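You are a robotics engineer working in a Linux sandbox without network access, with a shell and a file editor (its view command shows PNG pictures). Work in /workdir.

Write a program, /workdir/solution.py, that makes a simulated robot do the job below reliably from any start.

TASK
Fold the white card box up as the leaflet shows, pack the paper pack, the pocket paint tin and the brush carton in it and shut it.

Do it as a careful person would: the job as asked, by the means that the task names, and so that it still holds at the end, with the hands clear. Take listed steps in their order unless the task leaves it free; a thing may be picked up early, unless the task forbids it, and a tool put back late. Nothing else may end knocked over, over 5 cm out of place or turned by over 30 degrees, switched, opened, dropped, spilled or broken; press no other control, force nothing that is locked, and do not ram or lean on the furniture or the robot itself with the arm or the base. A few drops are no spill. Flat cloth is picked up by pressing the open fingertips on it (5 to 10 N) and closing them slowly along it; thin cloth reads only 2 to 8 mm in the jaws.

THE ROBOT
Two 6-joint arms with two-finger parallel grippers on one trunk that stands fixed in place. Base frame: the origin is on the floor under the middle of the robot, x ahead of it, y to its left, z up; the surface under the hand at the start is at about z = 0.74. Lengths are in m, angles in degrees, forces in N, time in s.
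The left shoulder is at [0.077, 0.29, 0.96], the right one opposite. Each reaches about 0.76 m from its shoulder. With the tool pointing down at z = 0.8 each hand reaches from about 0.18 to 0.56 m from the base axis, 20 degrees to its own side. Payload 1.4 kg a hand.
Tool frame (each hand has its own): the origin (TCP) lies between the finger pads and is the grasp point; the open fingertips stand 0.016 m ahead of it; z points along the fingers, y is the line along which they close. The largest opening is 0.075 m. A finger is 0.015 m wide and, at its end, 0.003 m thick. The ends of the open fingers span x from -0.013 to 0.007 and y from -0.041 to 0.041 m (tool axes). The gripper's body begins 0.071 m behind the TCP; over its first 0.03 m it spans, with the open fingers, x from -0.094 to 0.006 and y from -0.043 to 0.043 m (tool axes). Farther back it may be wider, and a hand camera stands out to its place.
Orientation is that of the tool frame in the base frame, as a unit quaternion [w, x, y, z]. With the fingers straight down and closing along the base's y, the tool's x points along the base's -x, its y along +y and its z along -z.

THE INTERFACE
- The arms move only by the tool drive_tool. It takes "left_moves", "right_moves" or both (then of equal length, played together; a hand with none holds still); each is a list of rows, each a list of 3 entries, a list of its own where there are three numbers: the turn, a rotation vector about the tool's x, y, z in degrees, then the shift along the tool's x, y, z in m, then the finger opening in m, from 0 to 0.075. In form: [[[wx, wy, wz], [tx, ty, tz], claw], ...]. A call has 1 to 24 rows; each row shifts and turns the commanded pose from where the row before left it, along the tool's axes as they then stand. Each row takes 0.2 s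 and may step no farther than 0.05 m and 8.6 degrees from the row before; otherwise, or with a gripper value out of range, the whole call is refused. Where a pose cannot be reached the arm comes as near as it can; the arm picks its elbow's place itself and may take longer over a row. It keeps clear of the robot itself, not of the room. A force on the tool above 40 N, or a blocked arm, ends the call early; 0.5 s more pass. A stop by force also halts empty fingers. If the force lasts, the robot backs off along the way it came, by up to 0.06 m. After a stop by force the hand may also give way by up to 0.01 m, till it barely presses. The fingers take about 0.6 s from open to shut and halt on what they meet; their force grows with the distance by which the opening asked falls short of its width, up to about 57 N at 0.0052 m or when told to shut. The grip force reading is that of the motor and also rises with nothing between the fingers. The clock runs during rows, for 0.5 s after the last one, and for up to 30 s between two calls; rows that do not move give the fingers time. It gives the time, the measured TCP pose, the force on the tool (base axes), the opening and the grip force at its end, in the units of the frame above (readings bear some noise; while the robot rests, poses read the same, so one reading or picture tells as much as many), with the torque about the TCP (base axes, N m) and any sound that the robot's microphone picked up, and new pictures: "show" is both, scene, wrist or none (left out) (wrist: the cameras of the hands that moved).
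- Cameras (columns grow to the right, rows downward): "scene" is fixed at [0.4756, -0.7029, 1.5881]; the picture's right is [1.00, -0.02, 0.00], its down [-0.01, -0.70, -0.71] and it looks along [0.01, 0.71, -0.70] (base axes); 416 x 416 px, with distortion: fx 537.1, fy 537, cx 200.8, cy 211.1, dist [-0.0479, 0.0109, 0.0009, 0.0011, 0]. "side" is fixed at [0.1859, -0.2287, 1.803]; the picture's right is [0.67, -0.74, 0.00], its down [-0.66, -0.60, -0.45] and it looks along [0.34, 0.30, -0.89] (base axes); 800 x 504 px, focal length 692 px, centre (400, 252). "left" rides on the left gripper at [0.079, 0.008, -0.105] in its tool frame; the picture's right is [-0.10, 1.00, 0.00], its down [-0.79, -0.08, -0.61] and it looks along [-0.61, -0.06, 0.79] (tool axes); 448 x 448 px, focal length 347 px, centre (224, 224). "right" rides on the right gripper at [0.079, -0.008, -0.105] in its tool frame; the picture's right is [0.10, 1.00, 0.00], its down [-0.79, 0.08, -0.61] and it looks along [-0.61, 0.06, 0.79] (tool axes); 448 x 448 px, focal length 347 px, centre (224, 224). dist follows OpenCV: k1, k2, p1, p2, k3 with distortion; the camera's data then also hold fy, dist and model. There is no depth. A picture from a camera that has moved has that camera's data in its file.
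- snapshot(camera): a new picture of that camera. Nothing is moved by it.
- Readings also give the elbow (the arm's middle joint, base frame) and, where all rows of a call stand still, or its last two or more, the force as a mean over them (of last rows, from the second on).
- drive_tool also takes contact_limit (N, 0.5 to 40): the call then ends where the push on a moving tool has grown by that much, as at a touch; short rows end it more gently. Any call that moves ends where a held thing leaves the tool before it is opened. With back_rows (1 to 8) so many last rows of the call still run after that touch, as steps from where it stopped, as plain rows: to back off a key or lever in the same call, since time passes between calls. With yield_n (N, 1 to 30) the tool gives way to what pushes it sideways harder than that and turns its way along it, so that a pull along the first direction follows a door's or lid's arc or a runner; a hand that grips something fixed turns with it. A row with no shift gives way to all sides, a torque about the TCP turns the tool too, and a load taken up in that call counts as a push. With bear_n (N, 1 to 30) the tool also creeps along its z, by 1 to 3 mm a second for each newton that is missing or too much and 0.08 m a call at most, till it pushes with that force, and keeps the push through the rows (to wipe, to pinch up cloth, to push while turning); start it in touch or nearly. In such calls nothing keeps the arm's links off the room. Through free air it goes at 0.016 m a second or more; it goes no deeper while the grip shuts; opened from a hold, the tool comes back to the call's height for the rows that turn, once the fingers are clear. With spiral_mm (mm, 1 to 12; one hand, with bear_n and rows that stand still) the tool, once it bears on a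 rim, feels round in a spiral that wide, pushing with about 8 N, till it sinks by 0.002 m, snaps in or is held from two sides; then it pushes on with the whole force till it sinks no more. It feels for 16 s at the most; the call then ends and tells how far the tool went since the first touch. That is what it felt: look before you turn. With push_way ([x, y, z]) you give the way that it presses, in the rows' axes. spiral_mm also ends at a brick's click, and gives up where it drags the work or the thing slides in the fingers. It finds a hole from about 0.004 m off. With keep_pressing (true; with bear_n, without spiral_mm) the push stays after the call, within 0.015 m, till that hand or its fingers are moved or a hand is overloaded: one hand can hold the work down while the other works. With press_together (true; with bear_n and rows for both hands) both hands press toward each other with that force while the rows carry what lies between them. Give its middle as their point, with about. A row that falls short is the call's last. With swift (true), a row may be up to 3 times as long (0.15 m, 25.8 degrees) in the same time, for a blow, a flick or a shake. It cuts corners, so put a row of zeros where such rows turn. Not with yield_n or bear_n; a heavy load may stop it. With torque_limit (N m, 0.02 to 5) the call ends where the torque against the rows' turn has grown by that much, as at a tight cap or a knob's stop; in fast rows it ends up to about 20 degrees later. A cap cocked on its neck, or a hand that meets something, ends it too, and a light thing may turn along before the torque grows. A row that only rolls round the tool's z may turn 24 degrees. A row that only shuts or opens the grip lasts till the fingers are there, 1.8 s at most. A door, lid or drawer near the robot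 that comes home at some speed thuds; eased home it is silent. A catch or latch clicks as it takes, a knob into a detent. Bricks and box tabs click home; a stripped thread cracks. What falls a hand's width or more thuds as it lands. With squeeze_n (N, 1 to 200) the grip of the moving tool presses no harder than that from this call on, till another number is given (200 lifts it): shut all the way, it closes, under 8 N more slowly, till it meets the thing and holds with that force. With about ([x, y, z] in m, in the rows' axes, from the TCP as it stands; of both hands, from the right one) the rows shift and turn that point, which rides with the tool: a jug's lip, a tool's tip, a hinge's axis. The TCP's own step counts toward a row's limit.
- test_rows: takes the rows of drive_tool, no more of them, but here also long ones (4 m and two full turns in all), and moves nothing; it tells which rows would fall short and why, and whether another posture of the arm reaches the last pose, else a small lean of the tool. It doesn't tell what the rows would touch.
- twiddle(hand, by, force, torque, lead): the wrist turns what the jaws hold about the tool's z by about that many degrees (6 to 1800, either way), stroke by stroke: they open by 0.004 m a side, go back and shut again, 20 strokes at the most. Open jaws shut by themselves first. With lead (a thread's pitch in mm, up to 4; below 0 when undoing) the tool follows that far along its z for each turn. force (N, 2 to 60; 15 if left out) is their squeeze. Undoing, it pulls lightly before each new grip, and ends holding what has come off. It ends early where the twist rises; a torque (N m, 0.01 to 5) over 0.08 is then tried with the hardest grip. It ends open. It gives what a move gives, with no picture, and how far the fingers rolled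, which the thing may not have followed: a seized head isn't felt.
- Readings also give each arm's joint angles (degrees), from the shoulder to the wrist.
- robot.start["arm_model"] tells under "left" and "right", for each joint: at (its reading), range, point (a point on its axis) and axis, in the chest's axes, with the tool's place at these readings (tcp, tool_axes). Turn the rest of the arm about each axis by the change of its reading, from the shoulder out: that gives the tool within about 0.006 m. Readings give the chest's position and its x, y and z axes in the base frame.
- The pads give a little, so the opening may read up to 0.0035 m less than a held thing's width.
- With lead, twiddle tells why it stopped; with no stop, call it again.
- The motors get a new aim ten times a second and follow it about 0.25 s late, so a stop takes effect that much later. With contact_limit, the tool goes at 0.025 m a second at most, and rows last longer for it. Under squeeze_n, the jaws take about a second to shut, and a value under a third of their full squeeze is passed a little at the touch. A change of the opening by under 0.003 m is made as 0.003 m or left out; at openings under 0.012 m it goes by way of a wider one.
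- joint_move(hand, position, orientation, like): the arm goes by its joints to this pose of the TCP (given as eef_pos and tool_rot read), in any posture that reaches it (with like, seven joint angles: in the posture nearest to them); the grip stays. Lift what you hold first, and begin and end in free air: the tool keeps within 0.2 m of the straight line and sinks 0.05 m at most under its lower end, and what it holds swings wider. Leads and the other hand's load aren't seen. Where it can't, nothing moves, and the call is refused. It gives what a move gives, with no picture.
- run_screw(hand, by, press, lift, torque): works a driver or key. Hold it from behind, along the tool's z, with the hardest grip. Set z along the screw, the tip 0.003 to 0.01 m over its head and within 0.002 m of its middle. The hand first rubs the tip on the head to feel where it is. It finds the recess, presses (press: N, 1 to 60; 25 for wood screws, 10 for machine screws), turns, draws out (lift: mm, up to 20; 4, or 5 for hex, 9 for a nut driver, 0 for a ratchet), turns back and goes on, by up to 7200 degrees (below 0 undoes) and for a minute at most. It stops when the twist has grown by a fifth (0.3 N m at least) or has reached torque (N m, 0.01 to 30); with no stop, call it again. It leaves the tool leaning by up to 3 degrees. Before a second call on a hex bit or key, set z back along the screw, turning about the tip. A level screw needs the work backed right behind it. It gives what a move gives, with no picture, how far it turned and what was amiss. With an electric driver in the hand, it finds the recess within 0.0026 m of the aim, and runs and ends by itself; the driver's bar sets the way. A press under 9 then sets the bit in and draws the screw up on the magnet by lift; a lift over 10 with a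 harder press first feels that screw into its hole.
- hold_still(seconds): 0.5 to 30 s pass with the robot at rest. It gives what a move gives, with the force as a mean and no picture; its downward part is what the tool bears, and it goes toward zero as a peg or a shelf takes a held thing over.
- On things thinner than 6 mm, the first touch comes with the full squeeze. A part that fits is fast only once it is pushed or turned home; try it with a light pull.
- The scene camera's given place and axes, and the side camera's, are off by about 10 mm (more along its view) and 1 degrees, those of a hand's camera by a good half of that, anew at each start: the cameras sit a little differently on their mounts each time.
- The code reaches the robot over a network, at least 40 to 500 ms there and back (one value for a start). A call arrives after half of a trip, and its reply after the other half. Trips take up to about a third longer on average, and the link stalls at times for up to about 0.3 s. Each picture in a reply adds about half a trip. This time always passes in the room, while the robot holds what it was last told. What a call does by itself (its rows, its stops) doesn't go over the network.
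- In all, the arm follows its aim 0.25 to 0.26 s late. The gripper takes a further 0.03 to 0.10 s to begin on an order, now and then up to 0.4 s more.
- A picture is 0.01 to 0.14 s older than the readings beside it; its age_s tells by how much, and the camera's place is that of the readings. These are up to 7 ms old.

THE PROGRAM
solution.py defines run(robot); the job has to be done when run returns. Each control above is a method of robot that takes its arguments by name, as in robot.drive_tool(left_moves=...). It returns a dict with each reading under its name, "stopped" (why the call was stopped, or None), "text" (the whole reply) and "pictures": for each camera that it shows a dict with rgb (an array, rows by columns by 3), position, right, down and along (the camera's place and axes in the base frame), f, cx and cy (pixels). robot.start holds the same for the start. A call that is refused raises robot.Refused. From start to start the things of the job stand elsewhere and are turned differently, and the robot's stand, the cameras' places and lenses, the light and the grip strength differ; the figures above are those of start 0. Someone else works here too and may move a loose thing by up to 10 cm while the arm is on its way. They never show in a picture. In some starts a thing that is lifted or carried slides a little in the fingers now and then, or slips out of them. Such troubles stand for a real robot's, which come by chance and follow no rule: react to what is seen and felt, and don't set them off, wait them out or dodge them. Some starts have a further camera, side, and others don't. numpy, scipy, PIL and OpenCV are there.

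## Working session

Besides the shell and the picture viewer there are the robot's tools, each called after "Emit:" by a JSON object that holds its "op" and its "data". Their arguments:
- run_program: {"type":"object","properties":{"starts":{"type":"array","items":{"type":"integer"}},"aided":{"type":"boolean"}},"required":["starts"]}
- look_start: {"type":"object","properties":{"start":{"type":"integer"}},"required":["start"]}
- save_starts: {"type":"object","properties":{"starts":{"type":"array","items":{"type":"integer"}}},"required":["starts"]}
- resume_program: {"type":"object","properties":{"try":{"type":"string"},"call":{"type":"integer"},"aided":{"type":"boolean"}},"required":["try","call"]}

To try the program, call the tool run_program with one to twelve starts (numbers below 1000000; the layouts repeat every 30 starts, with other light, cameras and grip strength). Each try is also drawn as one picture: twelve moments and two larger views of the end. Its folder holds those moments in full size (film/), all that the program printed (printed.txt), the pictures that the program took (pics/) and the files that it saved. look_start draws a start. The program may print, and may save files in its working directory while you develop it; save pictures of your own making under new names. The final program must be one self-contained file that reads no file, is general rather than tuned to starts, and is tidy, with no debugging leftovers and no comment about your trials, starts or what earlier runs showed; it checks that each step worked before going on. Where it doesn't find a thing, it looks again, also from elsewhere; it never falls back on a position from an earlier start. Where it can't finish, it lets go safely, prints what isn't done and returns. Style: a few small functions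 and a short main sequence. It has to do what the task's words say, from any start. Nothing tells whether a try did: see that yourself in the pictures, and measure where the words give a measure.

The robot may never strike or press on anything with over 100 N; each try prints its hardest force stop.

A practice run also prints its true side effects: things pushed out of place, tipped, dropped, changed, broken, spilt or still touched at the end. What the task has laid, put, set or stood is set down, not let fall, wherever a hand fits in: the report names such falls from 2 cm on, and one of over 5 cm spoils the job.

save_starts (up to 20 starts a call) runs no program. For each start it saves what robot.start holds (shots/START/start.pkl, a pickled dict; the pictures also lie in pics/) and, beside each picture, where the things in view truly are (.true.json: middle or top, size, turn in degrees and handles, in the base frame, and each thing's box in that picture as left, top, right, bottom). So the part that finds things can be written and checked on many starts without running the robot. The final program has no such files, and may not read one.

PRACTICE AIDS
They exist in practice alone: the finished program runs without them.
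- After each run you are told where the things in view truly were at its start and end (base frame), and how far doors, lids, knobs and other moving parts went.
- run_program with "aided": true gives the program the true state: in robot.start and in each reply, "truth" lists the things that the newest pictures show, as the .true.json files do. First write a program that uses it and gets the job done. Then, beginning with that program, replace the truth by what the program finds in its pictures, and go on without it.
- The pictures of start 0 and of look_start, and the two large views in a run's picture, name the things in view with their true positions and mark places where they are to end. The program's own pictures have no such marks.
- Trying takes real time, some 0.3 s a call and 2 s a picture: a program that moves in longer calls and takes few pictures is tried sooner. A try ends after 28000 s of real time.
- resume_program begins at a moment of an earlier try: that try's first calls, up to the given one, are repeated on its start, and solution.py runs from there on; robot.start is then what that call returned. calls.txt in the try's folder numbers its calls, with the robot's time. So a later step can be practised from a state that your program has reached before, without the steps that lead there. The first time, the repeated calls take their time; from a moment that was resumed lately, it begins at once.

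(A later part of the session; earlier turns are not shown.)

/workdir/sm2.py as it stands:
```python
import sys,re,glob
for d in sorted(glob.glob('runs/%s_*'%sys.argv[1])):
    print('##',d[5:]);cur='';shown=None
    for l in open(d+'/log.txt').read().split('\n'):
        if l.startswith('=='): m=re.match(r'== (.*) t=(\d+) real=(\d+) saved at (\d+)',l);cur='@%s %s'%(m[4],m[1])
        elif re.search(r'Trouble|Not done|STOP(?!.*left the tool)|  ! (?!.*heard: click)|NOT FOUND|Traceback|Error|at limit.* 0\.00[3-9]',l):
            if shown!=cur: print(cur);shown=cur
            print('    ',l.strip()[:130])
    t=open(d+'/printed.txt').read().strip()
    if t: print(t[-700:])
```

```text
truly, at the start (base frame, m): white card box middle [0.475, 0.132, 0.741], turned 18.0 degrees; paper pack middle [0.602, -0.117, 0.748], turned 167.0 degrees; white card box inside top [0.474, 0.134, 0.743], turned 18.0 degrees; pocket paint tin middle [0.498, -0.129, 0.749], turned -110.0 degrees; brush carton middle [0.69, -0.189, 0.748], turned 177.0 degrees; white card box left back ear middle [0.337, 0.193, 0.741], turned to 0.0 degrees (shut 90.0, open 0.0); white card box left side middle [0.368, 0.097, 0.741], turned to 0.0 degrees (shut 90.0, open 0.0); white card box back wall middle [0.443, 0.229, 0.741], turned to -0.0 degrees (shut 90.0, open 0.0); white card box left lid wing middle [0.316, 0.292, 0.741], turned to 0.0 degrees (shut 90.0, open 0.0); white card box lid middle [0.413, 0.32, 0.741], turned to -0.0 degrees (shut 90.0, open 0.0); white card box left front ear middle [0.401, 0.0, 0.741], turned to -0.0 degrees (shut 90.0, open 0.0); white card box front wall middle [0.506, 0.035, 0.741], turned to -0.0 degrees (shut 90.0, open 0.0); white card box right back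 ear middle [0.549, 0.263, 0.741], turned to 0.0 degrees (shut 90.0, open 0.0); white card box right side middle [0.581, 0.167, 0.741], turned to -0.0 degrees (shut 90.0, open 0.0); white card box wall top middle [0.515, 0.008, 0.741], turned to -0.0 degrees (shut 90.0, open 0.0); white card box inner wall middle [0.524, -0.018, 0.741], turned to -0.0 degrees (shut 90.0, open 0.0)
truly, at the end (base frame, m): 
truly, parts that move: white card box left back ear turns from 90 (shut) to 0 (open) degrees: 0 at the start, -4.5 to 160.5 on the way, 91.2 at the end; white card box left side turns from 90 (shut) to 0 (open) degrees: 0 at the start, 0 to 136.7 on the way, 89 at the end; white card box back wall turns from 90 (shut) to 0 (open) degrees: -0 at the start, -1.3 to 89.7 on the way, 37.2 at the end; white card box left lid wing turns from 90 (shut) to 0 (open) degrees: 0 at the start, 0 to 159.1 on the way, 91.7 at the end; white card box lid turns from 90 (shut) to 0 (open) degrees: -0 at the start, -0.9 to 93.1 on the way, 44.4 at the end; white card box left front ear turns from 90 (shut) to 0 (open) degrees: -0 at the start, -4.6 to 154.1 on the way, 89.6 at the end; white card box front wall turns from 90 (shut) to 0 (open) degrees: -0 at the start, -0.3 to 90.8 on the way, 89.5 at the end; white card box right back ear turns from 90 (shut) to 0 (open) degrees: 0 at the start, -12.9 to 165.7 on the way, 95.1 at the end

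start 331: the program ran to its end; ended at 1158 s after 607 calls; force stops 0; side effects: none; picture: runs/142_start331/film.png
truly, at the start (base frame, m): white card box middle [0.436, 0.172, 0.741], turned 2.0 degrees; paper pack middle [0.46, -0.147, 0.748], turned -83.0 degrees; white card box inside top [0.436, 0.174, 0.743], turned 2.0 degrees; pocket paint tin middle [0.348, -0.155, 0.749], turned -93.0 degrees; brush carton middle [0.58, -0.144, 0.748], turned 17.0 degrees; white card box left side middle [0.325, 0.169, 0.741], turned to 0.0 degrees (shut 90.0, open 0.0); white card box left front ear middle [0.328, 0.066, 0.741], turned to -0.0 degrees (shut 90.0, open 0.0); white card box left back ear middle [0.322, 0.27, 0.741], turned to 0.0 degrees (shut 90.0, open 0.0); white card box front wall middle [0.439, 0.07, 0.741], turned to -0.0 degrees (shut 90.0, open 0.0); white card box back wall middle [0.433, 0.274, 0.741], turned to -0.0 degrees (shut 90.0, open 0.0); white card box wall top middle [0.44, 0.042, 0.741], turned to -0.0 degrees (shut 90.0, open 0.0); white card box inner wall middle [0.441, 0.014, 0.741], turned to -0.0 degrees (shut 90.0, open 0.0); white card box left lid wing middle [0.329, 0.37, 0.741], turned to 0.0 degrees (shut 90.0, open 0.0); white card box lid middle [0.43, 0.37, 0.741], turned to 0.0 degrees (shut 90.0, open 0.0); white card box right side middle [0.548, 0.176, 0.741], turned to 0.0 degrees (shut 90.0, open 0.0); white card box right front ear middle [0.551, 0.073, 0.741], turned to -0.0 degrees (shut 90.0, open 0.0)
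truly, at the end (base frame, m): white card box middle [0.406, 0.154, 0.741], turned 1.0 degrees; white card box inside top [0.406, 0.156, 0.743], turned 1.0 degrees; pocket paint tin middle [0.384, 0.127, 0.752], turned -180.0 degrees; brush carton middle [0.458, 0.156, 0.751], turned -90.0 degrees; white card box left back ear middle [0.347, 0.227, 0.767], turned to 89.4 degrees (shut 90.0, open 0.0); white page block middle [0.484, 0.666, 0.801], turned 0.0 degrees; white card box back wall middle [0.405, 0.231, 0.767], turned to 87.8 degrees (shut 90.0, open 0.0); white card box left lid wing middle [0.324, 0.157, 0.769], turned to 87.9 degrees (shut 90.0, open 0.0); white card box left side middle [0.32, 0.153, 0.767], turned to 89.7 degrees (shut 90.0, open 0.0); white card box right back ear middle [0.464, 0.228, 0.767], turned to 89.5 degrees (shut 90.0, open 0.0); white card box lid middle [0.406, 0.161, 0.788], turned to 94.8 degrees (shut 90.0, open 0.0); slotted block middle [0.484, 0.71, 0.753], turned -90.0 degrees
truly, parts that move: white card box left side turns from 90 (shut) to 0 (open) degrees: 0 at the start, 0 to 134.9 on the way, 89.7 at the end; white card box left front ear turns from 90 (shut) to 0 (open) degrees: -0 at the start, -1.5 to 152.4 on the way, 89.6 at the end; white card box left back ear turns from 90 (shut) to 0 (open) degrees: 0 at the start, -1.2 to 160.4 on the way, 89.4 at the end; white card box front wall turns from 90 (shut) to 0 (open) degrees: -0 at the start, -1.8 to 91.6 on the way, 89.5 at the end; white card box back wall turns from 90 (shut) to 0 (open) degrees: -0 at the start, -2.8 to 90.5 on the way, 87.8 at the end; white card box wall top turns from 90 (shut) to 0 (open) degrees: -0 at the start, -0.1 to 93.2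 on the way, 93.2 at the end; white card box inner wall turns from 90 (shut) to 0 (open) degrees: -0 at the start, -0 to 122.7 on the way, 87.2 at the end; white card box left lid wing turns from 90 (shut) to 0 (open) degrees: 0 at the start, 0 to 153.8 on the way, 87.9 at the end

start 332: the program ran to its end; ended at 1338 s after 672 calls; force stops 0; side effects: none; picture: runs/142_start332/film.png
truly, at the start (base frame, m): white card box middle [0.55, 0.295, 0.741], turned 35.0 degrees; paper pack middle [0.544, -0.012, 0.748], turned -94.0 degrees; white card box inside top [0.549, 0.296, 0.743], turned 35.0 degrees; pocket paint tin middle [0.433, 0.028, 0.749], turned 117.0 degrees; brush carton middle [0.703, -0.062, 0.748], turned 9.0 degrees; white card box left back ear middle [0.4, 0.314, 0.741], turned to 0.0 degrees (shut 90.0, open 0.0); white card box left side middle [0.458, 0.231, 0.741], turned to 0.0 degrees (shut 90.0, open 0.0); white card box left lid wing middle [0.352, 0.402, 0.741], turned to 0.0 degrees (shut 90.0, open 0.0); white card box back wall middle [0.492, 0.378, 0.741], turned to -0.0 degrees (shut 90.0, open 0.0); white card box left front ear middle [0.516, 0.147, 0.741], turned to -0.0 degrees (shut 90.0, open 0.0); white card box lid middle [0.437, 0.458, 0.741], turned to -0.0 degrees (shut 90.0, open 0.0); white card box front wall middle [0.608, 0.211, 0.741], turned to -0.0 degrees (shut 90.0, open 0.0); white card box lid flap middle [0.384, 0.533, 0.741], turned to 0.0 degrees (shut 90.0, open 0.0); white card box wall top middle [0.624, 0.188, 0.741], turned to -0.0 degrees (shut 90.0, open 0.0); white card box inner wall middle [0.64, 0.165, 0.741], turned to -0.0 degrees (shut 90.0, open 0.0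); white card box right back ear middle [0.583, 0.441, 0.741], turned to 0.0 degrees (shut 90.0, open 0.0)
truly, at the end (base frame, m): white card box middle [0.408, 0.146, 0.741], turned -2.0 degrees; paper pack middle [0.385, 0.181, 0.751], turned 178.0 degrees; pocket paint tin middle [0.387, 0.123, 0.752], turned -2.0 degrees; brush carton middle [0.457, 0.149, 0.751], turned -92.0 degrees; white card box left back ear middle [0.352, 0.222, 0.766], turned to 89.5 degrees (shut 90.0, open 0.0); white card box back wall middle [0.411, 0.224, 0.767], turned to 87.5 degrees (shut 90.0, open 0.0); white card box left lid wing middle [0.326, 0.153, 0.771], turned to 89.4 degrees (shut 90.0, open 0.0); white card box left side middle [0.321, 0.149, 0.767], turned to 90.6 degrees (shut 90.0, open 0.0); white card box lid middle [0.408, 0.153, 0.79], turned to 93.5 degrees (shut 90.0, open 0.0); white card box right back ear middle [0.469, 0.217, 0.767], turned to 89.4 degrees (shut 90.0, open 0.0)
truly, parts that move: white card box left back ear turns from 90 (shut) to 0 (open) degrees: 0 at the start, 0 to 160.7 on the way, 89.5 at the end; white card box left side turns from 90 (shut) to 0 (open) degrees: 0 at the start, 0 to 132 on the way, 90.6 at the end; white card box left lid wing turns from 90 (shut) to 0 (open) degrees: 0 at the start, 0 to 154.7 on the way, 89.4 at the end; white card box back wall turns from 90 (shut) to 0 (open) degrees: -0 at the start, -1.7 to 90.5 on the way, 87.5 at the end; white card box left front ear turns from 90 (shut) to 0 (open) degrees: -0 at the start, -1.6 to 153.2 on the way, 89.6 at the end; white card box lid turns from 90 (shut) to 0 (open) degrees: -0 at the start, -0.7 to 95 on the way, 93.5 at the end; white card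 box front wall turns from 90 (shut) to 0 (open) degrees: -0 at the start, -1.5 to 92.2 on the way, 89.5 at the end; white card box lid flap turns from 90 (shut) to 0 (open) degrees: 0 at the start, 0 to 115.7 on the way, 85.2 at the end

start 333: the program ran to its end; ended at 1431 s after 636 calls; force stops 0; side effects: none; picture: runs/142_start333/film.png
truly, at the start (base frame, m): white card box middle [0.448, 0.217, 0.741], turned 25.0 degrees; paper pack middle [0.453, -0.08, 0.748], turned 85.0 degrees; white card box inside top [0.448, 0.218, 0.743], turned 25.0 degrees; pocket paint tin middle [0.339, -0.091, 0.749], turned -176.0 degrees; brush carton middle [0.568, -0.048, 0.748], turned 18.0 degrees; white card box left side middle [0.347, 0.171, 0.741], turned to 0.0 degrees (shut 90.0, open 0.0); white card box left back ear middle [0.305, 0.263, 0.741], turned to 0.0 degrees (shut 90.0, open 0.0); white card box left front ear middle [0.389, 0.077, 0.741], turned to -0.0 degrees (shut 90.0, open 0.0); white card box back wall middle [0.406, 0.31, 0.741], turned to -0.0 degrees (shut 90.0, open 0.0); white card box front wall middle [0.491, 0.124, 0.741], turned to -0.0 degrees (shut 90.0, open 0.0); white card box left lid wing middle [0.273, 0.358, 0.741], turned to 0.0 degrees (shut 90.0, open 0.0); white card box wall top middle [0.502, 0.099, 0.741], turned to -0.0 degrees (shut 90.0, open 0.0); white card box inner wall middle [0.514, 0.073, 0.741], turned to -0.0 degrees (shut 90.0, open 0.0); white card box lid middle [0.366, 0.397, 0.741], turned to 0.0 degrees (shut 90.0, open 0.0); white card box right side middle [0.55, 0.263, 0.741], turned to 0.0 degrees (shut 90.0, open 0.0); white card box right back ear middle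 [0.508, 0.355, 0.741], turned to 0.0 degrees (shut 90.0, open 0.0)
truly, at the end (base frame, m): white card box middle [0.411, 0.147, 0.741], turned -1.0 degrees; pocket paint tin middle [0.389, 0.125, 0.752], turned -180.0 degrees; brush carton middle [0.46, 0.149, 0.751], turned -91.0 degrees; white card box left back ear middle [0.354, 0.221, 0.767], turned to 89.6 degrees (shut 90.0, open 0.0); brass thumb nut middle [0.319, 0.75, 0.746], turned -90.0 degrees; white card box back wall middle [0.412, 0.225, 0.767], turned to 87.5 degrees (shut 90.0, open 0.0); white card box left lid wing middle [0.329, 0.152, 0.772], turned to 87.9 degrees (shut 90.0, open 0.0); white page block middle [0.484, 0.716, 0.801], turned 0.0 degrees; white card box left side middle [0.325, 0.148, 0.767], turned to 89.7 degrees (shut 90.0, open 0.0); white card box right back ear middle [0.471, 0.22, 0.767], turned to 89.8 degrees (shut 90.0, open 0.0); white card box lid middle [0.411, 0.154, 0.791], turned to 93.0 degrees (shut 90.0, open 0.0); brass thumb nut middle [0.319, 0.81, 0.746], turned -90.0 degrees; blue divider middle [0.49, 0.761, 0.801], turned 0.0 degrees
truly, parts that move: white card box left side turns from 90 (shut) to 0 (open) degrees: 0 at the start, 0 to 137.1 on the way, 89.7 at the end; white card box left back ear turns from 90 (shut) to 0 (open) degrees: 0 at the start, -5.3 to 160 on the way, 89.6 at the end; white card box left front ear turns from 90 (shut) to 0 (open) degrees: -0 at the start, -5.3 to 153.7 on the way, 89.6 at the end; white card box back wall turns from 90 (shut) to 0 (open) degrees: -0 at the start, -1.3 to 90.5 on the way, 87.5 at the end; white card box front wall turns from 90 (shut) to 0 (open) degrees: -0 at the start, -0.5 to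 91.8 on the way, 89.5 at the end; white card box left lid wing turns from 90 (shut) to 0 (open) degrees: 0 at the start, 0 to 154.2 on the way, 87.9 at the end; white card box wall top turns from 90 (shut) to 0 (open) degrees: -0 at the start, -0.1 to 93.3 on the way, 92.8 at the end; white card box inner wall turns from 90 (shut) to 0 (open) degrees: -0 at the start, -0.1 to 123.3 on the way, 87.1 at the end

start 334: the program ran to its end; ended at 1253 s after 659 calls; force stops 0; side effects: none; picture: runs/142_start334/film.png
truly, at the start (base frame, m): white card box middle [0.435, 0.203, 0.741], turned 10.0 degrees; paper pack middle [0.315, -0.061, 0.748], turned -128.0 degrees; white card box inside top [0.435, 0.205, 0.743], turned 10.0 degrees; pocket paint tin middle [0.247, -0.206, 0.749], turned -55.0 degrees; brush carton middle [0.45, -0.212, 0.748], turned -170.0 degrees; white card box left side middle [0.325, 0.184, 0.741], turned to 0.0 degrees (shut 90.0, open 0.0); white card box left back ear middle [0.309, 0.284, 0.741], turned to 0.0 degrees (shut 90.0, open 0.0); white card box left front ear middle [0.342, 0.083, 0.741], turned to -0.0 degrees (shut 90.0, open 0.0); white card box back wall middle [0.419, 0.303, 0.741], turned to -0.0 degrees (shut 90.0, open 0.0); white card box front wall middle [0.452, 0.102, 0.741], turned to -0.0 degrees (shut 90.0, open 0.0); white card box wall top middle [0.457, 0.074, 0.741], turned to -0.0 degrees (shut 90.0, open 0.0); white card box left lid wing middle [0.302, 0.385, 0.741], turned to 0.0 degrees (shut 90.0, open 0.0); white card box lid middle [0.403, 0.398, 0.741], turned to 0.0 degrees (shut 90.0, open 0.0); white card box inner wall middle [0.462, 0.047, 0.741], turned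 to 0.0 degrees (shut 90.0, open 0.0); white card box right side middle [0.546, 0.221, 0.741], turned to 0.0 degrees (shut 90.0, open 0.0); white card box right back ear middle [0.529, 0.321, 0.741], turned to 0.0 degrees (shut 90.0, open 0.0)
truly, at the end (base frame, m): white card box middle [0.413, 0.149, 0.741], turned 0.0 degrees; paper pack middle [0.395, 0.186, 0.751], turned 179.0 degrees; white card box inside top [0.413, 0.151, 0.743], turned 0.0 degrees; pocket paint tin middle [0.389, 0.122, 0.752], turned 1.0 degrees; brush carton middle [0.461, 0.154, 0.751], turned 91.0 degrees; white page block middle [0.434, 0.616, 0.801], turned 0.0 degrees; blue divider middle [0.44, 0.661, 0.801], turned 0.0 degrees; white card box left back ear middle [0.354, 0.223, 0.767], turned to 89.5 degrees (shut 90.0, open 0.0); brown page block middle [0.434, 0.704, 0.801], turned 0.0 degrees; slotted block middle [0.434, 0.66, 0.753], turned -90.0 degrees; white card box back wall middle [0.413, 0.227, 0.767], turned to 88.5 degrees (shut 90.0, open 0.0); white card box left lid wing middle [0.33, 0.154, 0.769], turned to 88.1 degrees (shut 90.0, open 0.0); white card box left side middle [0.326, 0.15, 0.767], turned to 89.6 degrees (shut 90.0, open 0.0); white card box right back ear middle [0.472, 0.223, 0.767], turned to 89.5 degrees (shut 90.0, open 0.0); white card box lid middle [0.413, 0.156, 0.788], turned to 94.0 degrees (shut 90.0, open 0.0)
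truly, parts that move: white card box left side turns from 90 (shut) to 0 (open) degrees: 0 at the start, 0 to 138.9 on the way, 89.6 at the end; white card box left back ear turns from 90 (shut) to 0 (open) degrees: 0 at the start, -8.9 to 159.7 on the way, 89.5 at the end; white card box left front ear turns from 90 (shut) to 0 (open) degrees: -0 at the start, -8.9 to 154.9 on the way, 89.6 at the end; white card box back wall turns from 90 (shut) to 0 (open) degrees: -0 at the start, -1.3 to 90.5 on the way, 88.5 at the end; white card box front wall turns from 90 (shut) to 0 (open) degrees: -0 at the start, -0.7 to 91.2 on the way, 89.5 at the end; white card box wall top turns from 90 (shut) to 0 (open) degrees: -0 at the start, -0.1 to 92.7 on the way, 92.5 at the end; white card box left lid wing turns from 90 (shut) to 0 (open) degrees: 0 at the start, 0 to 152.7 on the way, 88.1 at the end; white card box lid turns from 90 (shut) to 0 (open) degrees: 0 at the start, -1.9 to 94 on the way, 94 at the end

start 335: the program ran to its end; ended at 1221 s after 621 calls; force stops 1, the hardest at 40 N; side effects: none; picture: runs/142_start335/film.png
truly, at the start (base frame, m): white card box middle [0.391, 0.192, 0.741], turned 7.0 degrees; paper pack middle [0.422, -0.097, 0.748], turned 174.0 degrees; white card box inside top [0.391, 0.194, 0.743], turned 7.0 degrees; pocket paint tin middle [0.295, -0.016, 0.749], turned -99.0 degrees; brush carton middle [0.48, -0.009, 0.748], turned 22.0 degrees; white card box left side middle [0.28, 0.179, 0.741], turned to 0.0 degrees (shut 90.0, open 0.0); white card box front wall middle [0.403, 0.091, 0.741], turned to -0.0 degrees (shut 90.0, open 0.0); white card box left front ear middle [0.293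, 0.077, 0.741], turned to -0.0 degrees (shut 90.0, open 0.0); white card box back wall middle [0.379, 0.293, 0.741], turned to -0.0 degrees (shut 90.0, open 0.0); white card box wall top middle [0.407, 0.063, 0.741], turned to -0.0 degrees (shut 90.0, open 0.0); white card box left back ear middle [0.269, 0.279, 0.741], turned to 0.0 degrees (shut 90.0, open 0.0); white card box right side middle [0.502, 0.205, 0.741], turned to 0.0 degrees (shut 90.0, open 0.0); white card box inner wall middle [0.41, 0.035, 0.741], turned to -0.0 degrees (shut 90.0, open 0.0); white card box right front ear middle [0.514, 0.103, 0.741], turned to -0.0 degrees (shut 90.0, open 0.0); white card box right back ear middle [0.49, 0.306, 0.741], turned to 0.0 degrees (shut 90.0, open 0.0); white card box lid middle [0.368, 0.389, 0.741], turned to 0.0 degrees (shut 90.0, open 0.0)
truly, at the end (base frame, m): white card box middle [0.405, 0.152, 0.741], turned 2.0 degrees; paper pack middle [0.382, 0.185, 0.751], turned -178.0 degrees; pocket paint tin middle [0.385, 0.125, 0.752], turned -178.0 degrees; brush carton middle [0.453, 0.157, 0.751], turned -89.0 degrees; white card box left back ear middle [0.344, 0.223, 0.767], turned to 89.4 degrees (shut 90.0, open 0.0); white card box back wall middle [0.402, 0.229, 0.767], turned to 87.5 degrees (shut 90.0, open 0.0); brass thumb nut middle [0.319, 0.75, 0.746], turned -90.0 degrees; white card box left lid wing middle [0.322, 0.153, 0.772], turned to 87.9 degrees (shut 90.0, open 0.0); white card box left side middle [0.318, 0.149, 0.767], turned to 89.5 degrees (shut 90.0, open 0.0); white page block middle [0.484, 0.716, 0.801], turned 0.0 degrees; white card box right back ear middle [0.461, 0.227, 0.767], turned to 89.4 degrees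 (shut 90.0, open 0.0); white card box lid middle [0.405, 0.159, 0.791], turned to 92.9 degrees (shut 90.0, open 0.0); brass thumb nut middle [0.319, 0.81, 0.746], turned -90.0 degrees; blue divider middle [0.49, 0.761, 0.801], turned 0.0 degrees
truly, parts that move: white card box left side turns from 90 (shut) to 0 (open) degrees: 0 at the start, 0 to 136.2 on the way, 89.5 at the end; white card box front wall turns from 90 (shut) to 0 (open) degrees: -0 at the start, -1.1 to 91.1 on the way, 89.5 at the end; white card box left front ear turns from 90 (shut) to 0 (open) degrees: -0 at the start, -1 to 154.2 on the way, 89.6 at the end; white card box back wall turns from 90 (shut) to 0 (open) degrees: -0 at the start, -1.3 to 90.5 on the way, 87.5 at the end; white card box wall top turns from 90 (shut) to 0 (open) degrees: -0 at the start, -0.1 to 86.5 on the way, 86.5 at the end; white card box left back ear turns from 90 (shut) to 0 (open) degrees: 0 at the start, -3.5 to 160.1 on the way, 89.4 at the end; white card box right side turns from 90 (shut) to 0 (open) degrees: 0 at the start, 0 to 140.5 on the way, 89.5 at the end; white card box inner wall turns from 90 (shut) to 0 (open) degrees: -0 at the start, -0 to 123.7 on the way, 93.6 at the end
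```

```bash
cd /workdir && python3 sm2.py 142; grep -n "" runs/142_start330/printed.txt | sed -n '/== fold the wings/,$p' | cut -c1-220 | tail -70
```

```text
## 142_start324
## 142_start325
## 142_start326
## 142_start327
## 142_start328
@125 fold the left side
     STOP 131 stopped in row 3 (left hand): the force on the tool passed its limit at 40 N (the readings are from after the
## 142_start329
## 142_start330
@585 shut the box
     ! 625 heard: thud, thud, thud, thud
     Trouble: the lid does not stay shut
     Trouble: the box is not to be seen
     Trouble: the box is not to be seen
     Not done: shut the box, press the front edge home
## 142_start331
## 142_start332
## 142_start333
## 142_start334
## 142_start335
@16 make room for folding
     STOP 30 stopped in row 5 (left hand): the force on the tool passed its limit at 40 N (the readings are from after the
```

```bash
cd /workdir && cat c_lid.py
```

```text
from c_item import *

# ---------------------------------------------------------------- the lid


def lid_point(angle, along, inward=0.0):
    """Place (y, z) of a point along the lid and inward of it, when the lid has swung up by an angle."""
    back = min(0.87 * angle, 90)
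    return [76.5, 1.4] + 50 * sideways(back) + along * sideways(angle) + inward * sideways(angle + 90)


def lid_pose(box, angle, along, lean, opening, ahead=0, down=0, finger=1):
    """The rear fingertip (or the front one, -1) on the outside of the lid, pushing ahead and down."""
    middle = lid_point(angle, along, -2) + finger * opening / 2 * sideways(180 - lean)
    return (box.at(20, *middle), about(box.axes[:, 0], -lean) @ box.axes @ tool(0, 15, 0), opening / 1000,
            wrench(box.axes @ [0, -ahead, -down]))


def corner_pose(box, angle, flap, *push):
    """One fingertip on the lid and the other on its flap, which they fold to an angle."""
    span = 28 * sideways(angle) + 24 * sideways(angle + flap) + 2 * sideways(angle + 90) - 1.4 * sideways(angle + flap + 90)
    return lid_pose(box, angle, 115, wrap(180 - azimuth(span)), np.linalg.norm(span), *push)


def notch_pose(box, angle, gap=0, ahead=0, down=3):
    """One fingertip behind the back wall, pushing ahead, and the other pressing down on the lid."""
    rear, front = np.array([78 + gap, 40]), lid_point(angle, 52, -2)
    lever = box.axes @ [0, *(front - rear)] / 2000
    return (box.at(20, *(front + rear) / 2), about(box.axes[:, 0], azimuth(rear - front)) @ box.axes @ tool(0, 15, 0),
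            2 * np.linalg.norm(lever),
            wrench(-ahead * box.axes[:, 1], -lever) + wrench(box.axes @ [0, *down * sideways(angle + 90)], lever))


def tuck_pose(box, angle, flap, off=0):
    """The shut fingertips on the outside of the flap, pushing it in."""
    inward = sideways(angle + flap + 90)
    y, z = lid_point(angle, 143) + 27 * sideways(angle + flap) - (2 + off) * inward
    return front_pose(box, 10, y, z, 50, 0, *0.1 * (flap - 55) * (off == 0) * inward)


def clamp_pose(box, y, z, lean, opening, down=0):
    """The jaws across the left end of the front wall, where the wrist is out of the lid's way."""
    return box.at(-56, y, z), about(box.axes[:, 0], lean) @ box.axes @ tool(0, 25, 0), opening / 1000, wrench(-down * UP)


def clamp(bot):
    """Hold the box by its front wall with the right hand."""
    arm = bot.right
    bot.park(bot.left)
    bot.travel(arm, *clamp_pose(bot.box, -73, 80, 0, 75)[:3], 0.08)
    bot.survey(arm)
    bot.follow({arm: [clamp_pose(bot.box, -75, z, 0, 30) for z in (80, 80, 26)]}, step=0.012)
    for push in (8, 4, 0) if arm.pose[0][2] < TABLE + 0.038 else ():
        if bot.follow({arm: [clamp_pose(bot.box, -73, 26, 0, 0, down) for down in (0, 0, 0, push)]}):
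            break
        bot.anchor(arm)
    dev.status(bot, 'clamp', [arm])
    if not 0.005 < arm.width < 0.016:
        raise Failed("the front wall was missed")


def unclamp(bot):
    keys = [(-73, 26, 0, 22)] * 3 + [(-77, 65, 15, 22), (-150, 75, 35, 22), (-200, 100, 45, 0)]
    bot.follow({bot.right: [clamp_pose(bot.box, *key) for key in keys]}, step=0.01)
    bot.anchor(bot.right)


def fold_wing(bot, name):
    """Fold a wing of the clamped box, shifting the box if the wing's edge gives the finger no purchase."""
    try:
        fold_panel(bot, bot.left, name, 86, 158)
    except Failed:
        place = bot.world.state[World.PLACE]
        carry(bot, bot.right, place + [np.copysign(14, bot.place[0] - place[0]), 0, 0])
        fold_panel(bot, bot.left, name, 86, 158)


def fold_lid(bot):
    """Fold the wings square, and the flap only so far that its spring will hold the lid shut."""
    arm = bot.left
    clamp(bot)
    for name in ("left wing", "right wing"):
        fold_wing(bot, name)
    for _ in range(3):
        if find_crease(bot, arm, "flap").angle > 52:
            unclamp(bot)
            return bot.survey(arm)
        bend(bot, arm, *take_panel(bot, arm, "flap"), 108)
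        let_go(bot, arm)
    raise Failed("the flap does not stay folded")


def lift_lid(bot):
    """Draw the lid up by a wing, so that it stays clear of the table."""
    arm = bot.left

    def pose(angle, opening, higher=0):
        R = about(bot.box.axes[:, 0], angle - 10) @ bot.box.axes @ tool(-90)
        return bot.box.at(82.1, *lid_point(angle, 105, 20 + higher)), R, opening

    bot.travel(arm, *pose(0, 0.05, 60), 0.08)
    bot.survey(arm)
    bot.follow({arm: [pose(0, 0.04, 60), pose(0, 0.04)] + [pose(0, 0.0)] * 4}, step=0.015)
    dev.status(bot, 'pinched', [arm])
    if arm.width < 0.001:
        raise Failed("the wing was missed")
    bot.follow({arm: [pose(angle, 0.0) for angle in np.linspace(0, 55, 12)] + [()] * 5}, step=0.015)
    dev.status(bot, 'lifted', [arm])
    bot.follow({arm: [pose(angle, 0.0) for angle in np.linspace(55, 17, 8)] + [pose(17, 0.04)] * 3 + [pose(17, 0.04, 50)]},
               step=0.015)
    bot.world.expect("back", 15, 4)


def raise_lid(bot):
    """Swing the lid up from behind, until the left hand holds the box down by it and the right one can leave."""
    left = bot.left
    clamp(bot)
    carry(bot, bot.right, bot.place - [0, 57, 0])        # the left hand needs room behind the lid
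    if bot.box["back"] + bot.box["lid"] < 9:
        lift_lid(bot)
    else:
        bot.survey(bot.right)
    box = bot.box
    bot.travel(left, *lid_pose(box, 8, 200, 18, 75)[:3], 0.125)
    for name in ("back", "lid"):
        bot.world.expect(name, 40, 25)
    keys = [(7, 190, 32, 75), (7, 160, 42, 75), (10, 128, 45, 75), (28, 124, 45, 75), (45, 120, 45, 75), (68, 119, 45, 75, 1),
            (90, 120, 52, 75, 1.5), (103, 120, 57, 75, 1.5), (103, 118, 57, 48, 1.5)]
    bot.follow({left: [lid_pose(box, *key) for key in keys]}, step=0.012)
    bot.follow({left: [corner_pose(box, 102, 56, 1.5, 0), corner_pose(box, 102, 76, 0, 3.5)]}, step=0.008)
    dev.status(bot, 'corner', [left]); dev.lid_state(bot)
    unclamp(bot)
    if dev.spoil('corner'): raise Failed('spoilt')


def lid_angle(box, picture):
    """How far the lid has swung, from where the bright flap ends against the dark inside."""
    angles = np.arange(137, 164, 0.5)
    edges = [[box.at(x, *lid_point(angle, 143) + 41.4 * sideways(angle + 60)) for x in range(-30, 30, 5)] for angle in angles]
    light = lookup(picture.white[..., None], picture.project(np.array(edges))).mean((1, 2))
    drops = light[:-2] - light[2:]
    dev.say('lid', angles[1 + drops.argmax()], drops.max())
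    if drops.max() < 0.3:
        raise Failed("the flap is not to be seen")
    return angles[1 + drops.argmax()]


def tip_lid(bot):
    """Bring the lid over while the right hand keeps the box from sliding, and get the left fingers astride its hinge."""
    box = bot.box
    bot.follow({bot.right: [front_pose(box, 10, y, 30, 50, 0, 0, 0) for y in (-150, -87)]}, step=0.012)
    keys = [(135, 115, 22, 50, 0, 2), (145, 110, 42, 75, 0, 2), (145, 55, 42, 75, 0, 2.5), (142, 125, 32, 75, 0, 2.5, -1),
            (142, 58, 32, 75, 0, 2.5, -1)]
    bot.follow({bot.left: [corner_pose(box, 115, 76, 0, 3), corner_pose(box, 125, 76, 0, 2.5)]
                + [lid_pose(box, *key) for key in keys]}, step=0.008)


def tuck(bot):
    """Lower the lid with the left hand, which also backs the box, while the right one steers the flap in."""
    (left, right), box = bot.arms, bot.box
    bot.follow({left: [notch_pose(box, 150, 16), notch_pose(box, 150)]}, step=0.008)
    bot.follow({right: [front_pose(box, 10, y, z, 50, 0, 0, 0) for y, z in ((-105, 45), (-120, 120))]}, step=0.015)
    dev.status(bot, 'notch', bot.arms); dev.lid_state(bot); dev.save(bot)
    angle = lid_angle(box, bot.picture("right"))
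    if dev.spoil('tuck'): return
    if dev.spoil('flap'): raise Failed('spoilt')
    bot.follow({right: [tuck_pose(box, angle, 60, off) for off in (25, 10)]}, step=0.015)
    for angle, flap in ((angle + 1, 68), (max(angle, 155), 85), (158, 98), (160, 103)):
        backing = notch_pose(box, angle, 0, 0.04 * (flap - 55))[3]
        bot.follow({right: [tuck_pose(box, angle, flap)], left: [(None, None, None, backing)]}, step=0.006, swing=3)
        dev.status(bot, 'push', bot.arms)
    bot.follow({left: [notch_pose(box, angle, 0, 2, down) for angle, down in ((160, 5), (163, 6), (166, 7), (170, 9), (175, 11))],
                right: [tuck_pose(box, 162, 103)]}, step=0.006, swing=2)
    dev.status(bot, 'down', bot.arms); dev.lid_state(bot)
    bot.follow({right: [front_pose(box, 10, y, z, 50, 0, 0, 0) for y, z in ((-72, 70), (-120, 100))]}, step=0.008, swing=3)
    bot.follow({left: [notch_pose(box, 180, 2, 0, 14)] * 3}, step=0.006, swing=3)
    dev.status(bot, 'pressed', bot.arms)
    bot.follow({left: [notch_pose(box, 180, 8, 0, 0), notch_pose(box, 165, 16, 0, 0)]}, step=0.008)


def fit_lid(world, pictures, choices):
    """Fit the box twice, beginning with its lid shut and with its lid anywhere, and keep the better fit."""
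    state, cover, fits = world.state, world.cover, []
    for first in (choices[-1:], choices[:-5]):
        world.cover = cover.copy()
        world.publish(state)
        for among in (first, choices):
            for name, angle in among[np.argmax(world.match(pictures, among))].items():
                world.expect(name, angle)
            world.relocate(pictures, ())
        fits.append((world.match(pictures, [{}])[0], len(fits), world.state, world.cover))
        dev.say('fit %.0f %.0f %.0f' % (fits[-1][0], world.box["back"], world.box["lid"]))
    _, _, state, world.cover = max(fits)
    world.publish(state)


def check_shut(bot):
    """See from in front of the box that the lid stays down."""
    bot.travel(bot.right, bot.box.at(-45, -125, 150), bot.box.axes @ tool(70, 25, 70), OPEN, 0.15)
    pictures = [bot.picture(name) for name in ("right", *bot.fixed)]
    _, view, seen = pictures[0].from_above(bot.box.at(-55, -55), bot.box.at(45, 0), TABLE + 0.052, 0.002)
    showing = np.max([item.evidence(view, seen)[..., 0] for item in bot.items], axis=0).mean()
    dev.say('showing', showing)
    choices = [{"back": back, "lid": lid, "flap": 88 if back + lid > 164 else 60} for back in range(30, 91, 4)
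               for lid in range(12, 93 if back == 90 else 65, 4) if showing > 0.25 or back + lid > 135]
    fit_lid(bot.world, pictures, choices)
    dev.check(bot, pictures, ("back", "lid"), [1]); dev.lid_state(bot)
    dev.roll_state(bot)
    if bot.box["back"] + bot.box["lid"] < 165:
        raise Failed("the lid does not stay shut")


def shut(bot):
    raise_lid(bot)
    tip_lid(bot)
    tuck(bot)
    bot.follow({bot.left: [(bot.box.at(20, 110, 100),), (bot.box.at(20, 160, 120),)]}, step=0.01)
    bot.park(bot.left)
    check_shut(bot)


def press_home(bot):
    """Press the rolled wall, which a grip works upward, down again with the fingers' slanted edge."""
    def pose(z, down=0):
        return bot.box.at(-4, -58, z), bot.box.axes @ tool(-62, 37, 102), 0.0, wrench(-down * UP)

    bot.travel(bot.right, *pose(80)[:3], 0.1)
    bot.follow({bot.right: [pose(60), pose(52, 6), pose(52, 22)] + [()] * 6}, step=0.006, swing=2)
    dev.status(bot, 'home', [bot.right]); dev.roll_state(bot)
    bot.retreat(bot.right, [pose(52), pose(60), pose(90)])
    check_shut(bot)
    bot.park(bot.right)
```

View /workdir/runs/142_start330/film.png

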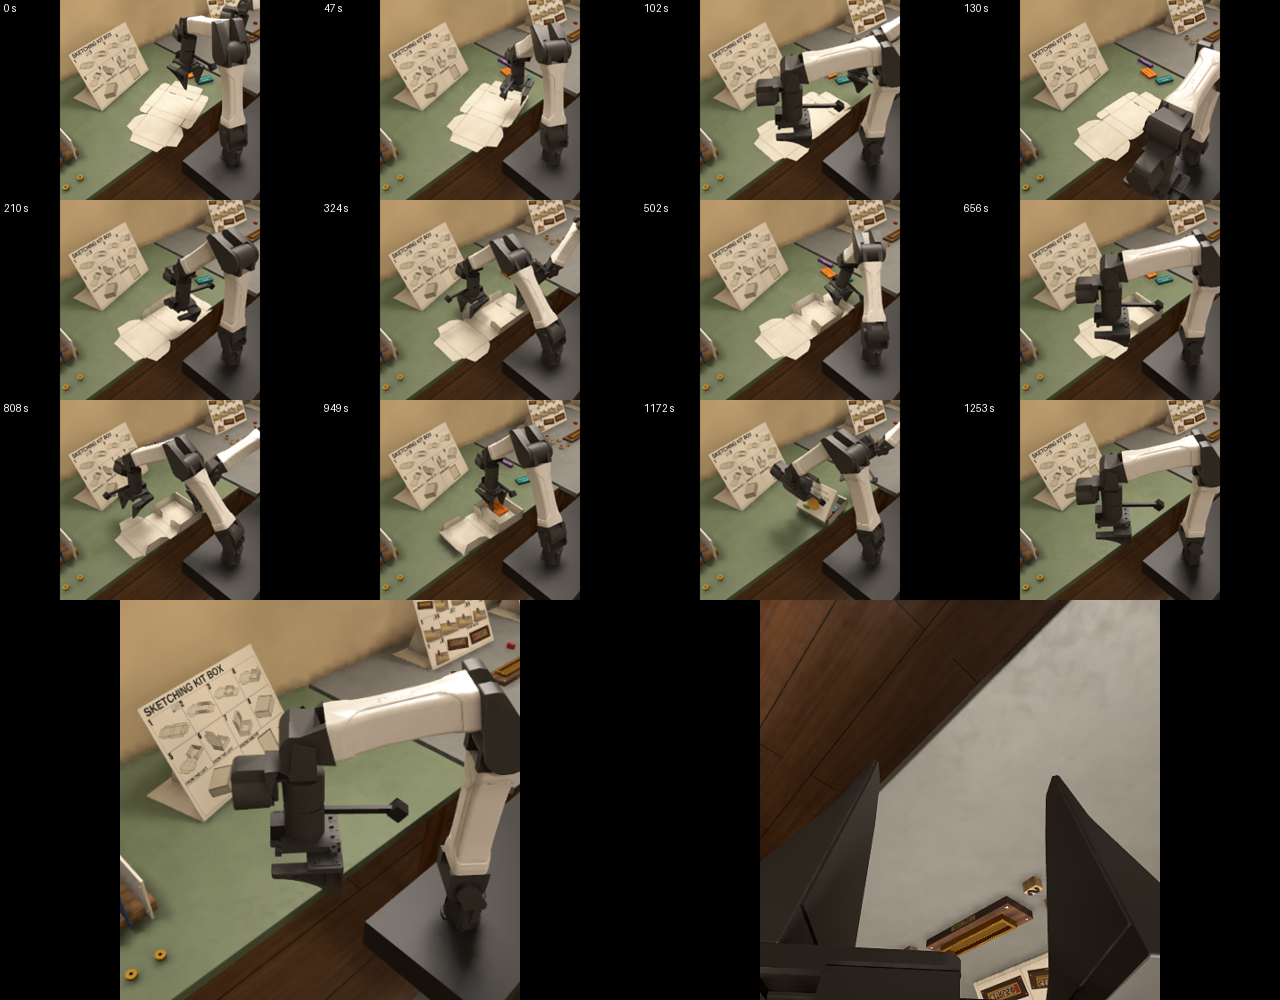

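```bash
cd /workdir && cat sm2.py; cat dev.py; ls runs/142_start330/ | grep -v pkl | head; tail -75 runs/142_start330/log*.txt | cut -c1-250
```

```text
import sys,re,glob
for d in sorted(glob.glob('runs/%s_*'%sys.argv[1])):
    print('##',d[5:]);cur='';shown=None
    for l in open(d+'/log.txt').read().split('\n'):
        if l.startswith('=='): m=re.match(r'== (.*) t=(\d+) real=(\d+) saved at (\d+)',l);cur='@%s %s'%(m[4],m[1])
        elif re.search(r'Trouble|Not done|STOP(?!.*left the tool)|  ! (?!.*heard: click)|NOT FOUND|Traceback|Error|at limit.* 0\.00[3-9]',l):
            if shown!=cur: print(cur);shown=cur
            print('    ',l.strip()[:130])
    t=open(d+'/printed.txt').read().strip()
    if t: print(t[-700:])
"""Development hooks; every line that mentions dev is stripped from the final program."""
import pickle, os, sys, time, numpy as np, cv2
np.set_printoptions(precision=3,suppress=True,linewidth=200)
SHORT={'left side':'L','right side':'R','left back ear':'LB','right back ear':'RB','left front ear':'LF','right front ear':'RF','back wall':'back','front wall':'front','wall top':'top','inner wall':'inner','lid':'lid','lid flap':'flap','left lid wing':'LW','right lid wing':'RW','pocket paint tin':'paint tin'}
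KEY={'left side':'L','right side':'R','left back ear':'LB','right back ear':'RB','left front ear':'LF','right front ear':'RF','left wing':'LW','right wing':'RW'}
RESUME=None;ONCE=False;UNTIL=None;NOSIDE=False;note='';T0=time.time()
START=int(os.getcwd().split('start')[-1]) if 'start' in os.getcwd() else -1
class Link:
    def __init__(s,robot,n=0):
        s.r=robot;s.start=robot.start;s.Refused=robot.Refused;s.n=n;s.truth={};s.seen={};s.note(robot.start)
        if NOSIDE: s.start['pictures'].pop('side',None)
        if START>=0: sys.stdout=open('log.txt','w',buffering=1)
    def note(s,r):
        for t in r.get('truth') or []:
            k=t['name'].replace('white card box ','');k=SHORT.get(k,k);s.truth[k]=t;s.seen[k]=s.n
    def __getattr__(s,name):
        def call(**kw):
            s.n+=1;r=getattr(s.r,name)(**kw);s.note(r)
            if r['stopped']: print('  STOP',s.n,r['stopped'][:110])
            for l in r['text'].split('\n'):
                if any(w in l for w in('short','sound','heard','click','thud','out of reach')): print('  !',s.n,l[:200])
            return r
        return call
    def angles(s):
        old=s.__dict__.setdefault('old',{});new={k:t['now'] for k,t in s.truth.items() if 'now' in t and abs(t['now']-old.get(k,0))>2.5};old.update(new)
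        return ' '.join('%s=%.0f'%x for x in new.items())
def say(*a): print('  ',*a)
def draw(w,p):
    px,n,free,_,_=w.linearise(p,w.state);im=p.rgb[...,::-1].copy()
    for u,k,f in zip(px,n,free):
        cv2.line(im,tuple(np.rint(u*16).astype(int)),tuple(np.rint((u+2*k)*16).astype(int)),(0,0,255) if f else (255,0,0),1,cv2.LINE_AA,4)
    return im
def save(bot):
    w=bot.world
    pickle.dump(([a.__dict__ for a in bot.arms],{k:v for k,v in bot.__dict__.items() if k not in('link','left','right','arms','reply','world','items')},[i.__dict__ for i in bot.items],bot.link.truth,w.state,w.cover),open(f'state_{bot.link.n}.pkl','wb'));print('saved at',bot.link.n)
def restore(bot,run,n):
    A,extra,I,truth,x,P=pickle.load(open(f'/workdir/runs/{run}/state_{n}.pkl','rb'))
    for a,d in zip(bot.arms,A): a.__dict__.update({'adrift':True,**d})
    for a,d in zip(bot.items,I): a.centre,a.yaw=d['centre'],d['yaw']
    NOSIDE and extra.pop('fixed');bot.__dict__.update(extra);bot.world.cover=P;bot.world.publish(x)
    bot.link.n=n;bot.link.seen={**{k:0 for k in truth},**{k:n for k in bot.link.truth}};bot.link.truth={**truth,**bot.link.truth};bot.link.angles()
def resume(bot,steps):
    names=[s[0] for s in steps]
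    if UNTIL: steps=steps[:[UNTIL in n for n in names].index(True)+1]+[('stop',lambda bot:None)]
    if RESUME:
        restore(bot,*RESUME);steps=steps[names.index(bot.stage):]
    return steps
def stage(bot,name):
    bot.stage=name;print('==',name,'t=%.0f real=%.0f'%(bot.reply.get('time',0),time.time()-T0),end=' ');save(bot)
def felt(a):
    G=a.give(a.q)[:,:3];e=getattr(a,'sent',a.q)-a.q;W=1/np.array([0.35,1.25,0.8,0.55,0.7,0.6])
    return np.linalg.lstsq(G*W[:,None],e*W,rcond=None)[0]
def error(bot):
    c=bot.box.centre;x=bot.link.truth.get('white card box')
    return '' if not x else '| %.0f %.0f %.0f t%s'%(1000*(x['centre'][0]-c[0]),1000*(x['centre'][1]-c[1]),(x['yaw']-bot.box.yaw+180)%360-180,x['tilt'])
def status(bot,t='',arms=None):
    L=bot.link;c,B=bot.box.centre,bot.box.axes
    i=lambda v:','.join('%.0f'%k for k in v)
    f=lambda a:'%s(%s)F(%s)g%.0f'%(a.name[0],i(1000*B.T@(a.pose[0]-c)),i(B.T@felt(a)),1000*a.width)
    print(L.n,t,*[f(a) for a in arms or []],L.angles(),error(bot))
def true_angle(bot,n): return bot.link.truth.get(KEY.get(n,n),{}).get('now',np.nan)
def leaned(bot,a,c):
    z=a.pose[1][:,2];return np.degrees(np.arctan2(z@c.out,-z[2]))
def prised(bot,arm,crease):
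    print('  prise',note,'lean %.0f g%.0f/%.0f gf%.0f'%(leaned(bot,arm,crease),1000*arm.width,1000*arm.opening,arm.grip),[true_angle(bot,n) for n in crease.creases],'guess %.0f'%bot.box[crease.name])
def check(bot,pictures,names,shares):
    from c_box import NAMES
    w=bot.world
    print(bot.link.n,'see',*['%s %.0f/%.0f'%(KEY.get(n,n),bot.box[n],true_angle(bot,n)) for n in names],'at %.0f %.0f %.0f'%tuple(w.state[w.PLACE]),np.round(shares,1) if min(shares)<0.6 else '',error(bot))
    for p in pictures: cv2.imwrite('see_%03d_%s.jpg'%(bot.link.n,p.name),draw(w,p))
    pickle.dump((pictures,w.state,w.cover,names,[true_angle(bot,n) for n in NAMES]),open('see_%03d.pkl'%bot.link.n,'wb'))
def item(bot,it,found):
    t=bot.link.truth.get(it.name)
    print(bot.link.n,it.name,'found' if found else 'NOT FOUND','%.0f %.0f %.0f score %.2f'%(*1000*it.centre[:2],it.yaw,it.score),'' if not t else '| %.0f %.0f %.0f z%.0f t%s'%(*1000*(t['centre']-it.centre)[:2],(t['yaw']-it.yaw+90)%180-90,1000*t['centre'][2]-740,t['tilt']))
def lid_state(bot):
    L=bot.link
    if 'white card box' in L.truth: print('     ',*['%s%s %.0f'%(k,'' if L.seen[k]>=L.n-1 else '?',L.truth[k]['now']) for k in('back','lid','flap','LW','RW') if k in L.truth])
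def roll_state(bot):
    L=bot.link
    if 'white card box' in L.truth: print('     ',*['%s%s %.1f'%(k,'' if L.seen[k]>=L.n else '?',L.truth[k]['now']) for k in('front','top','inner') if k in L.truth])
JOINTS=[]
def joints(bot):
    with open('joints.pkl','ab') as f: pickle.dump((bot.link.n,[(a.aim,getattr(a,'sent',a.aim),a.q,a.heading,a.push,a.width,a.grip,bot.reply[a.name+'_ft_force']) for a in bot.arms]),f)
SPOIL=[]
def spoil(n):
    if n in SPOIL: SPOIL.remove(n);print('SPOILT',n);return True
def shot(bot):
    for n in ('right','side'): bot.link.snapshot(camera=n)
calls.txt
film
film.png
log.txt
pics
printed.txt
see_010_left.jpg
see_012_left.jpg
see_014_left.jpg
see_017_left.jpg
482 see flap 29/nan at 407 196 -2  
485 pinched 17 gf6 l(-24,269,27)F(1,-0,-0)g3  
487 bent 108 l(-24,263,25)F(1,0,1)g3  
492 see flap 56/nan at 407 195 -2  
495 see at 404 189 -2  
== pack the paper pack t=904 real=1156 saved at 495
498 paper pack found 600 -102 168 score 1.87 
   floor 0.7
501 picked gf14 r(207,-282,12)F(-0,-0,1)g54  
503 set down r(1,-170,12)F(3,1,-6)g54  
508 paper pack found 406 19 0 score 1.90 
   floor 1.0
511 picked gf13 l(6,-171,7)F(1,0,4)g55  
514 see at 403 190 -2 [0.6 0.5] 
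515 slid 1 l(-22,30,76)F(1,0,-1)g55  
517 set down l(-25,37,9)F(-0,0,-6)g55  
521 paper pack found 381 228 0 score 1.84 
== pack the paint tin t=959 real=1202 saved at 521
524 paint tin found 492 -110 72 score 1.65 
526 paint tin found 494 -112 72 score 1.67 
   floor 0.8
529 picked gf10 r(103,-298,9)F(0,0,2)g45  
531 set down r(-1,-171,9)F(-1,1,-7)g45  
536 paint tin found 392 15 0 score 1.47 
   floor 1.9
539 picked gf11 l(-7,-173,5)F(1,-0,3)g45  
542 see at 404 190 -2  
543 slid -3 l(-23,-24,74)F(1,0,-0)g45  
545 set down l(-25,-23,6)F(-0,-0,-4)g45  
549 paint tin found 384 167 177 score 1.48 
== pack the brush carton t=1016 real=1256 saved at 549
552 brush carton found 686 -162 0 score 1.71 
554 brush carton found 688 -164 0 score 1.72 
556 on item r(270,-342,14)F(3,1,-10)g0  
557 towed r(99,-352,13)F(-0,2,-11)g0  
560 brush carton found 523 -167 0 score 1.64 
562 brush carton found 525 -169 0 score 1.62 
   floor -0.2
565 picked gf10 r(136,-352,9)F(0,-0,2)g23  
567 set down r(-0,-173,10)F(1,1,-7)g23  
572 brush carton found 406 13 0 score 1.39 
   floor 0.7
575 picked gf9 l(10,-176,7)F(1,0,3)g23  
578 see at 404 190 -2 [0.6 0.6] 
579 slid 0 l(48,6,77)F(1,0,-2)g23  
581 set down l(48,8,10)F(1,1,-6)g23  
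585 brush carton found 453 196 87 score 1.43 
== shut the box t=1093 real=1325 saved at 585
590 see at 404 190 -2 [0.4 0.7] 
592 clamp r(-58,-74,25)F(-1,0,-9)g9  
593 carried r(-54,-106,25)F(1,-2,-9)g9  
596 see at 402 159 0 [0.6 0.6] 
597 pinched l(81,233,21)F(0,-0,-5)g2  
598 lifted l(85,158,137)F(-2,-2,1)g2  
605 corner l(18,37,178)F(-0,0,-4)g43  
611 notch l(23,30,132)F(7,-5,-17)g65 r(10,-119,120)F(-3,-5,4)g0  
saved at 611
   lid 162.0 0.41440868
614 push l(24,30,132)F(7,-5,-18)g65 r(7,-85,67)F(3,6,-5)g0  
615 push l(24,33,130)F(7,-7,-18)g65 r(7,-88,54)F(3,11,-7)g0  
616 push l(24,33,130)F(7,-8,-18)g65 r(2,-53,85)F(-0,-0,1)g0  
617 push l(24,33,130)F(7,-8,-18)g65 r(5,-49,84)F(0,2,-1)g0  
618 down l(28,12,120)F(9,-7,-35)g58 r(4,-48,84)F(-0,-0,1)g0  
620 pressed l(31,15,111)F(9,-1,-35)g58 r(9,-120,99)F(-2,-4,3)g0  
  ! 625 heard: thud, thud, thud, thud
   showing 0.0
   fit -105 90 64
   fit -105 90 64
628 see back 90/nan lid 64/nan at 417 159 1  
Trouble: the lid does not stay shut
637 see at 417 159 1 [0. 0.] 
Trouble: the box is not to be seen
645 see at 417 159 1 [0. 0.] 
Trouble: the box is not to be seen
Not done: shut the box, press the front edge home
```

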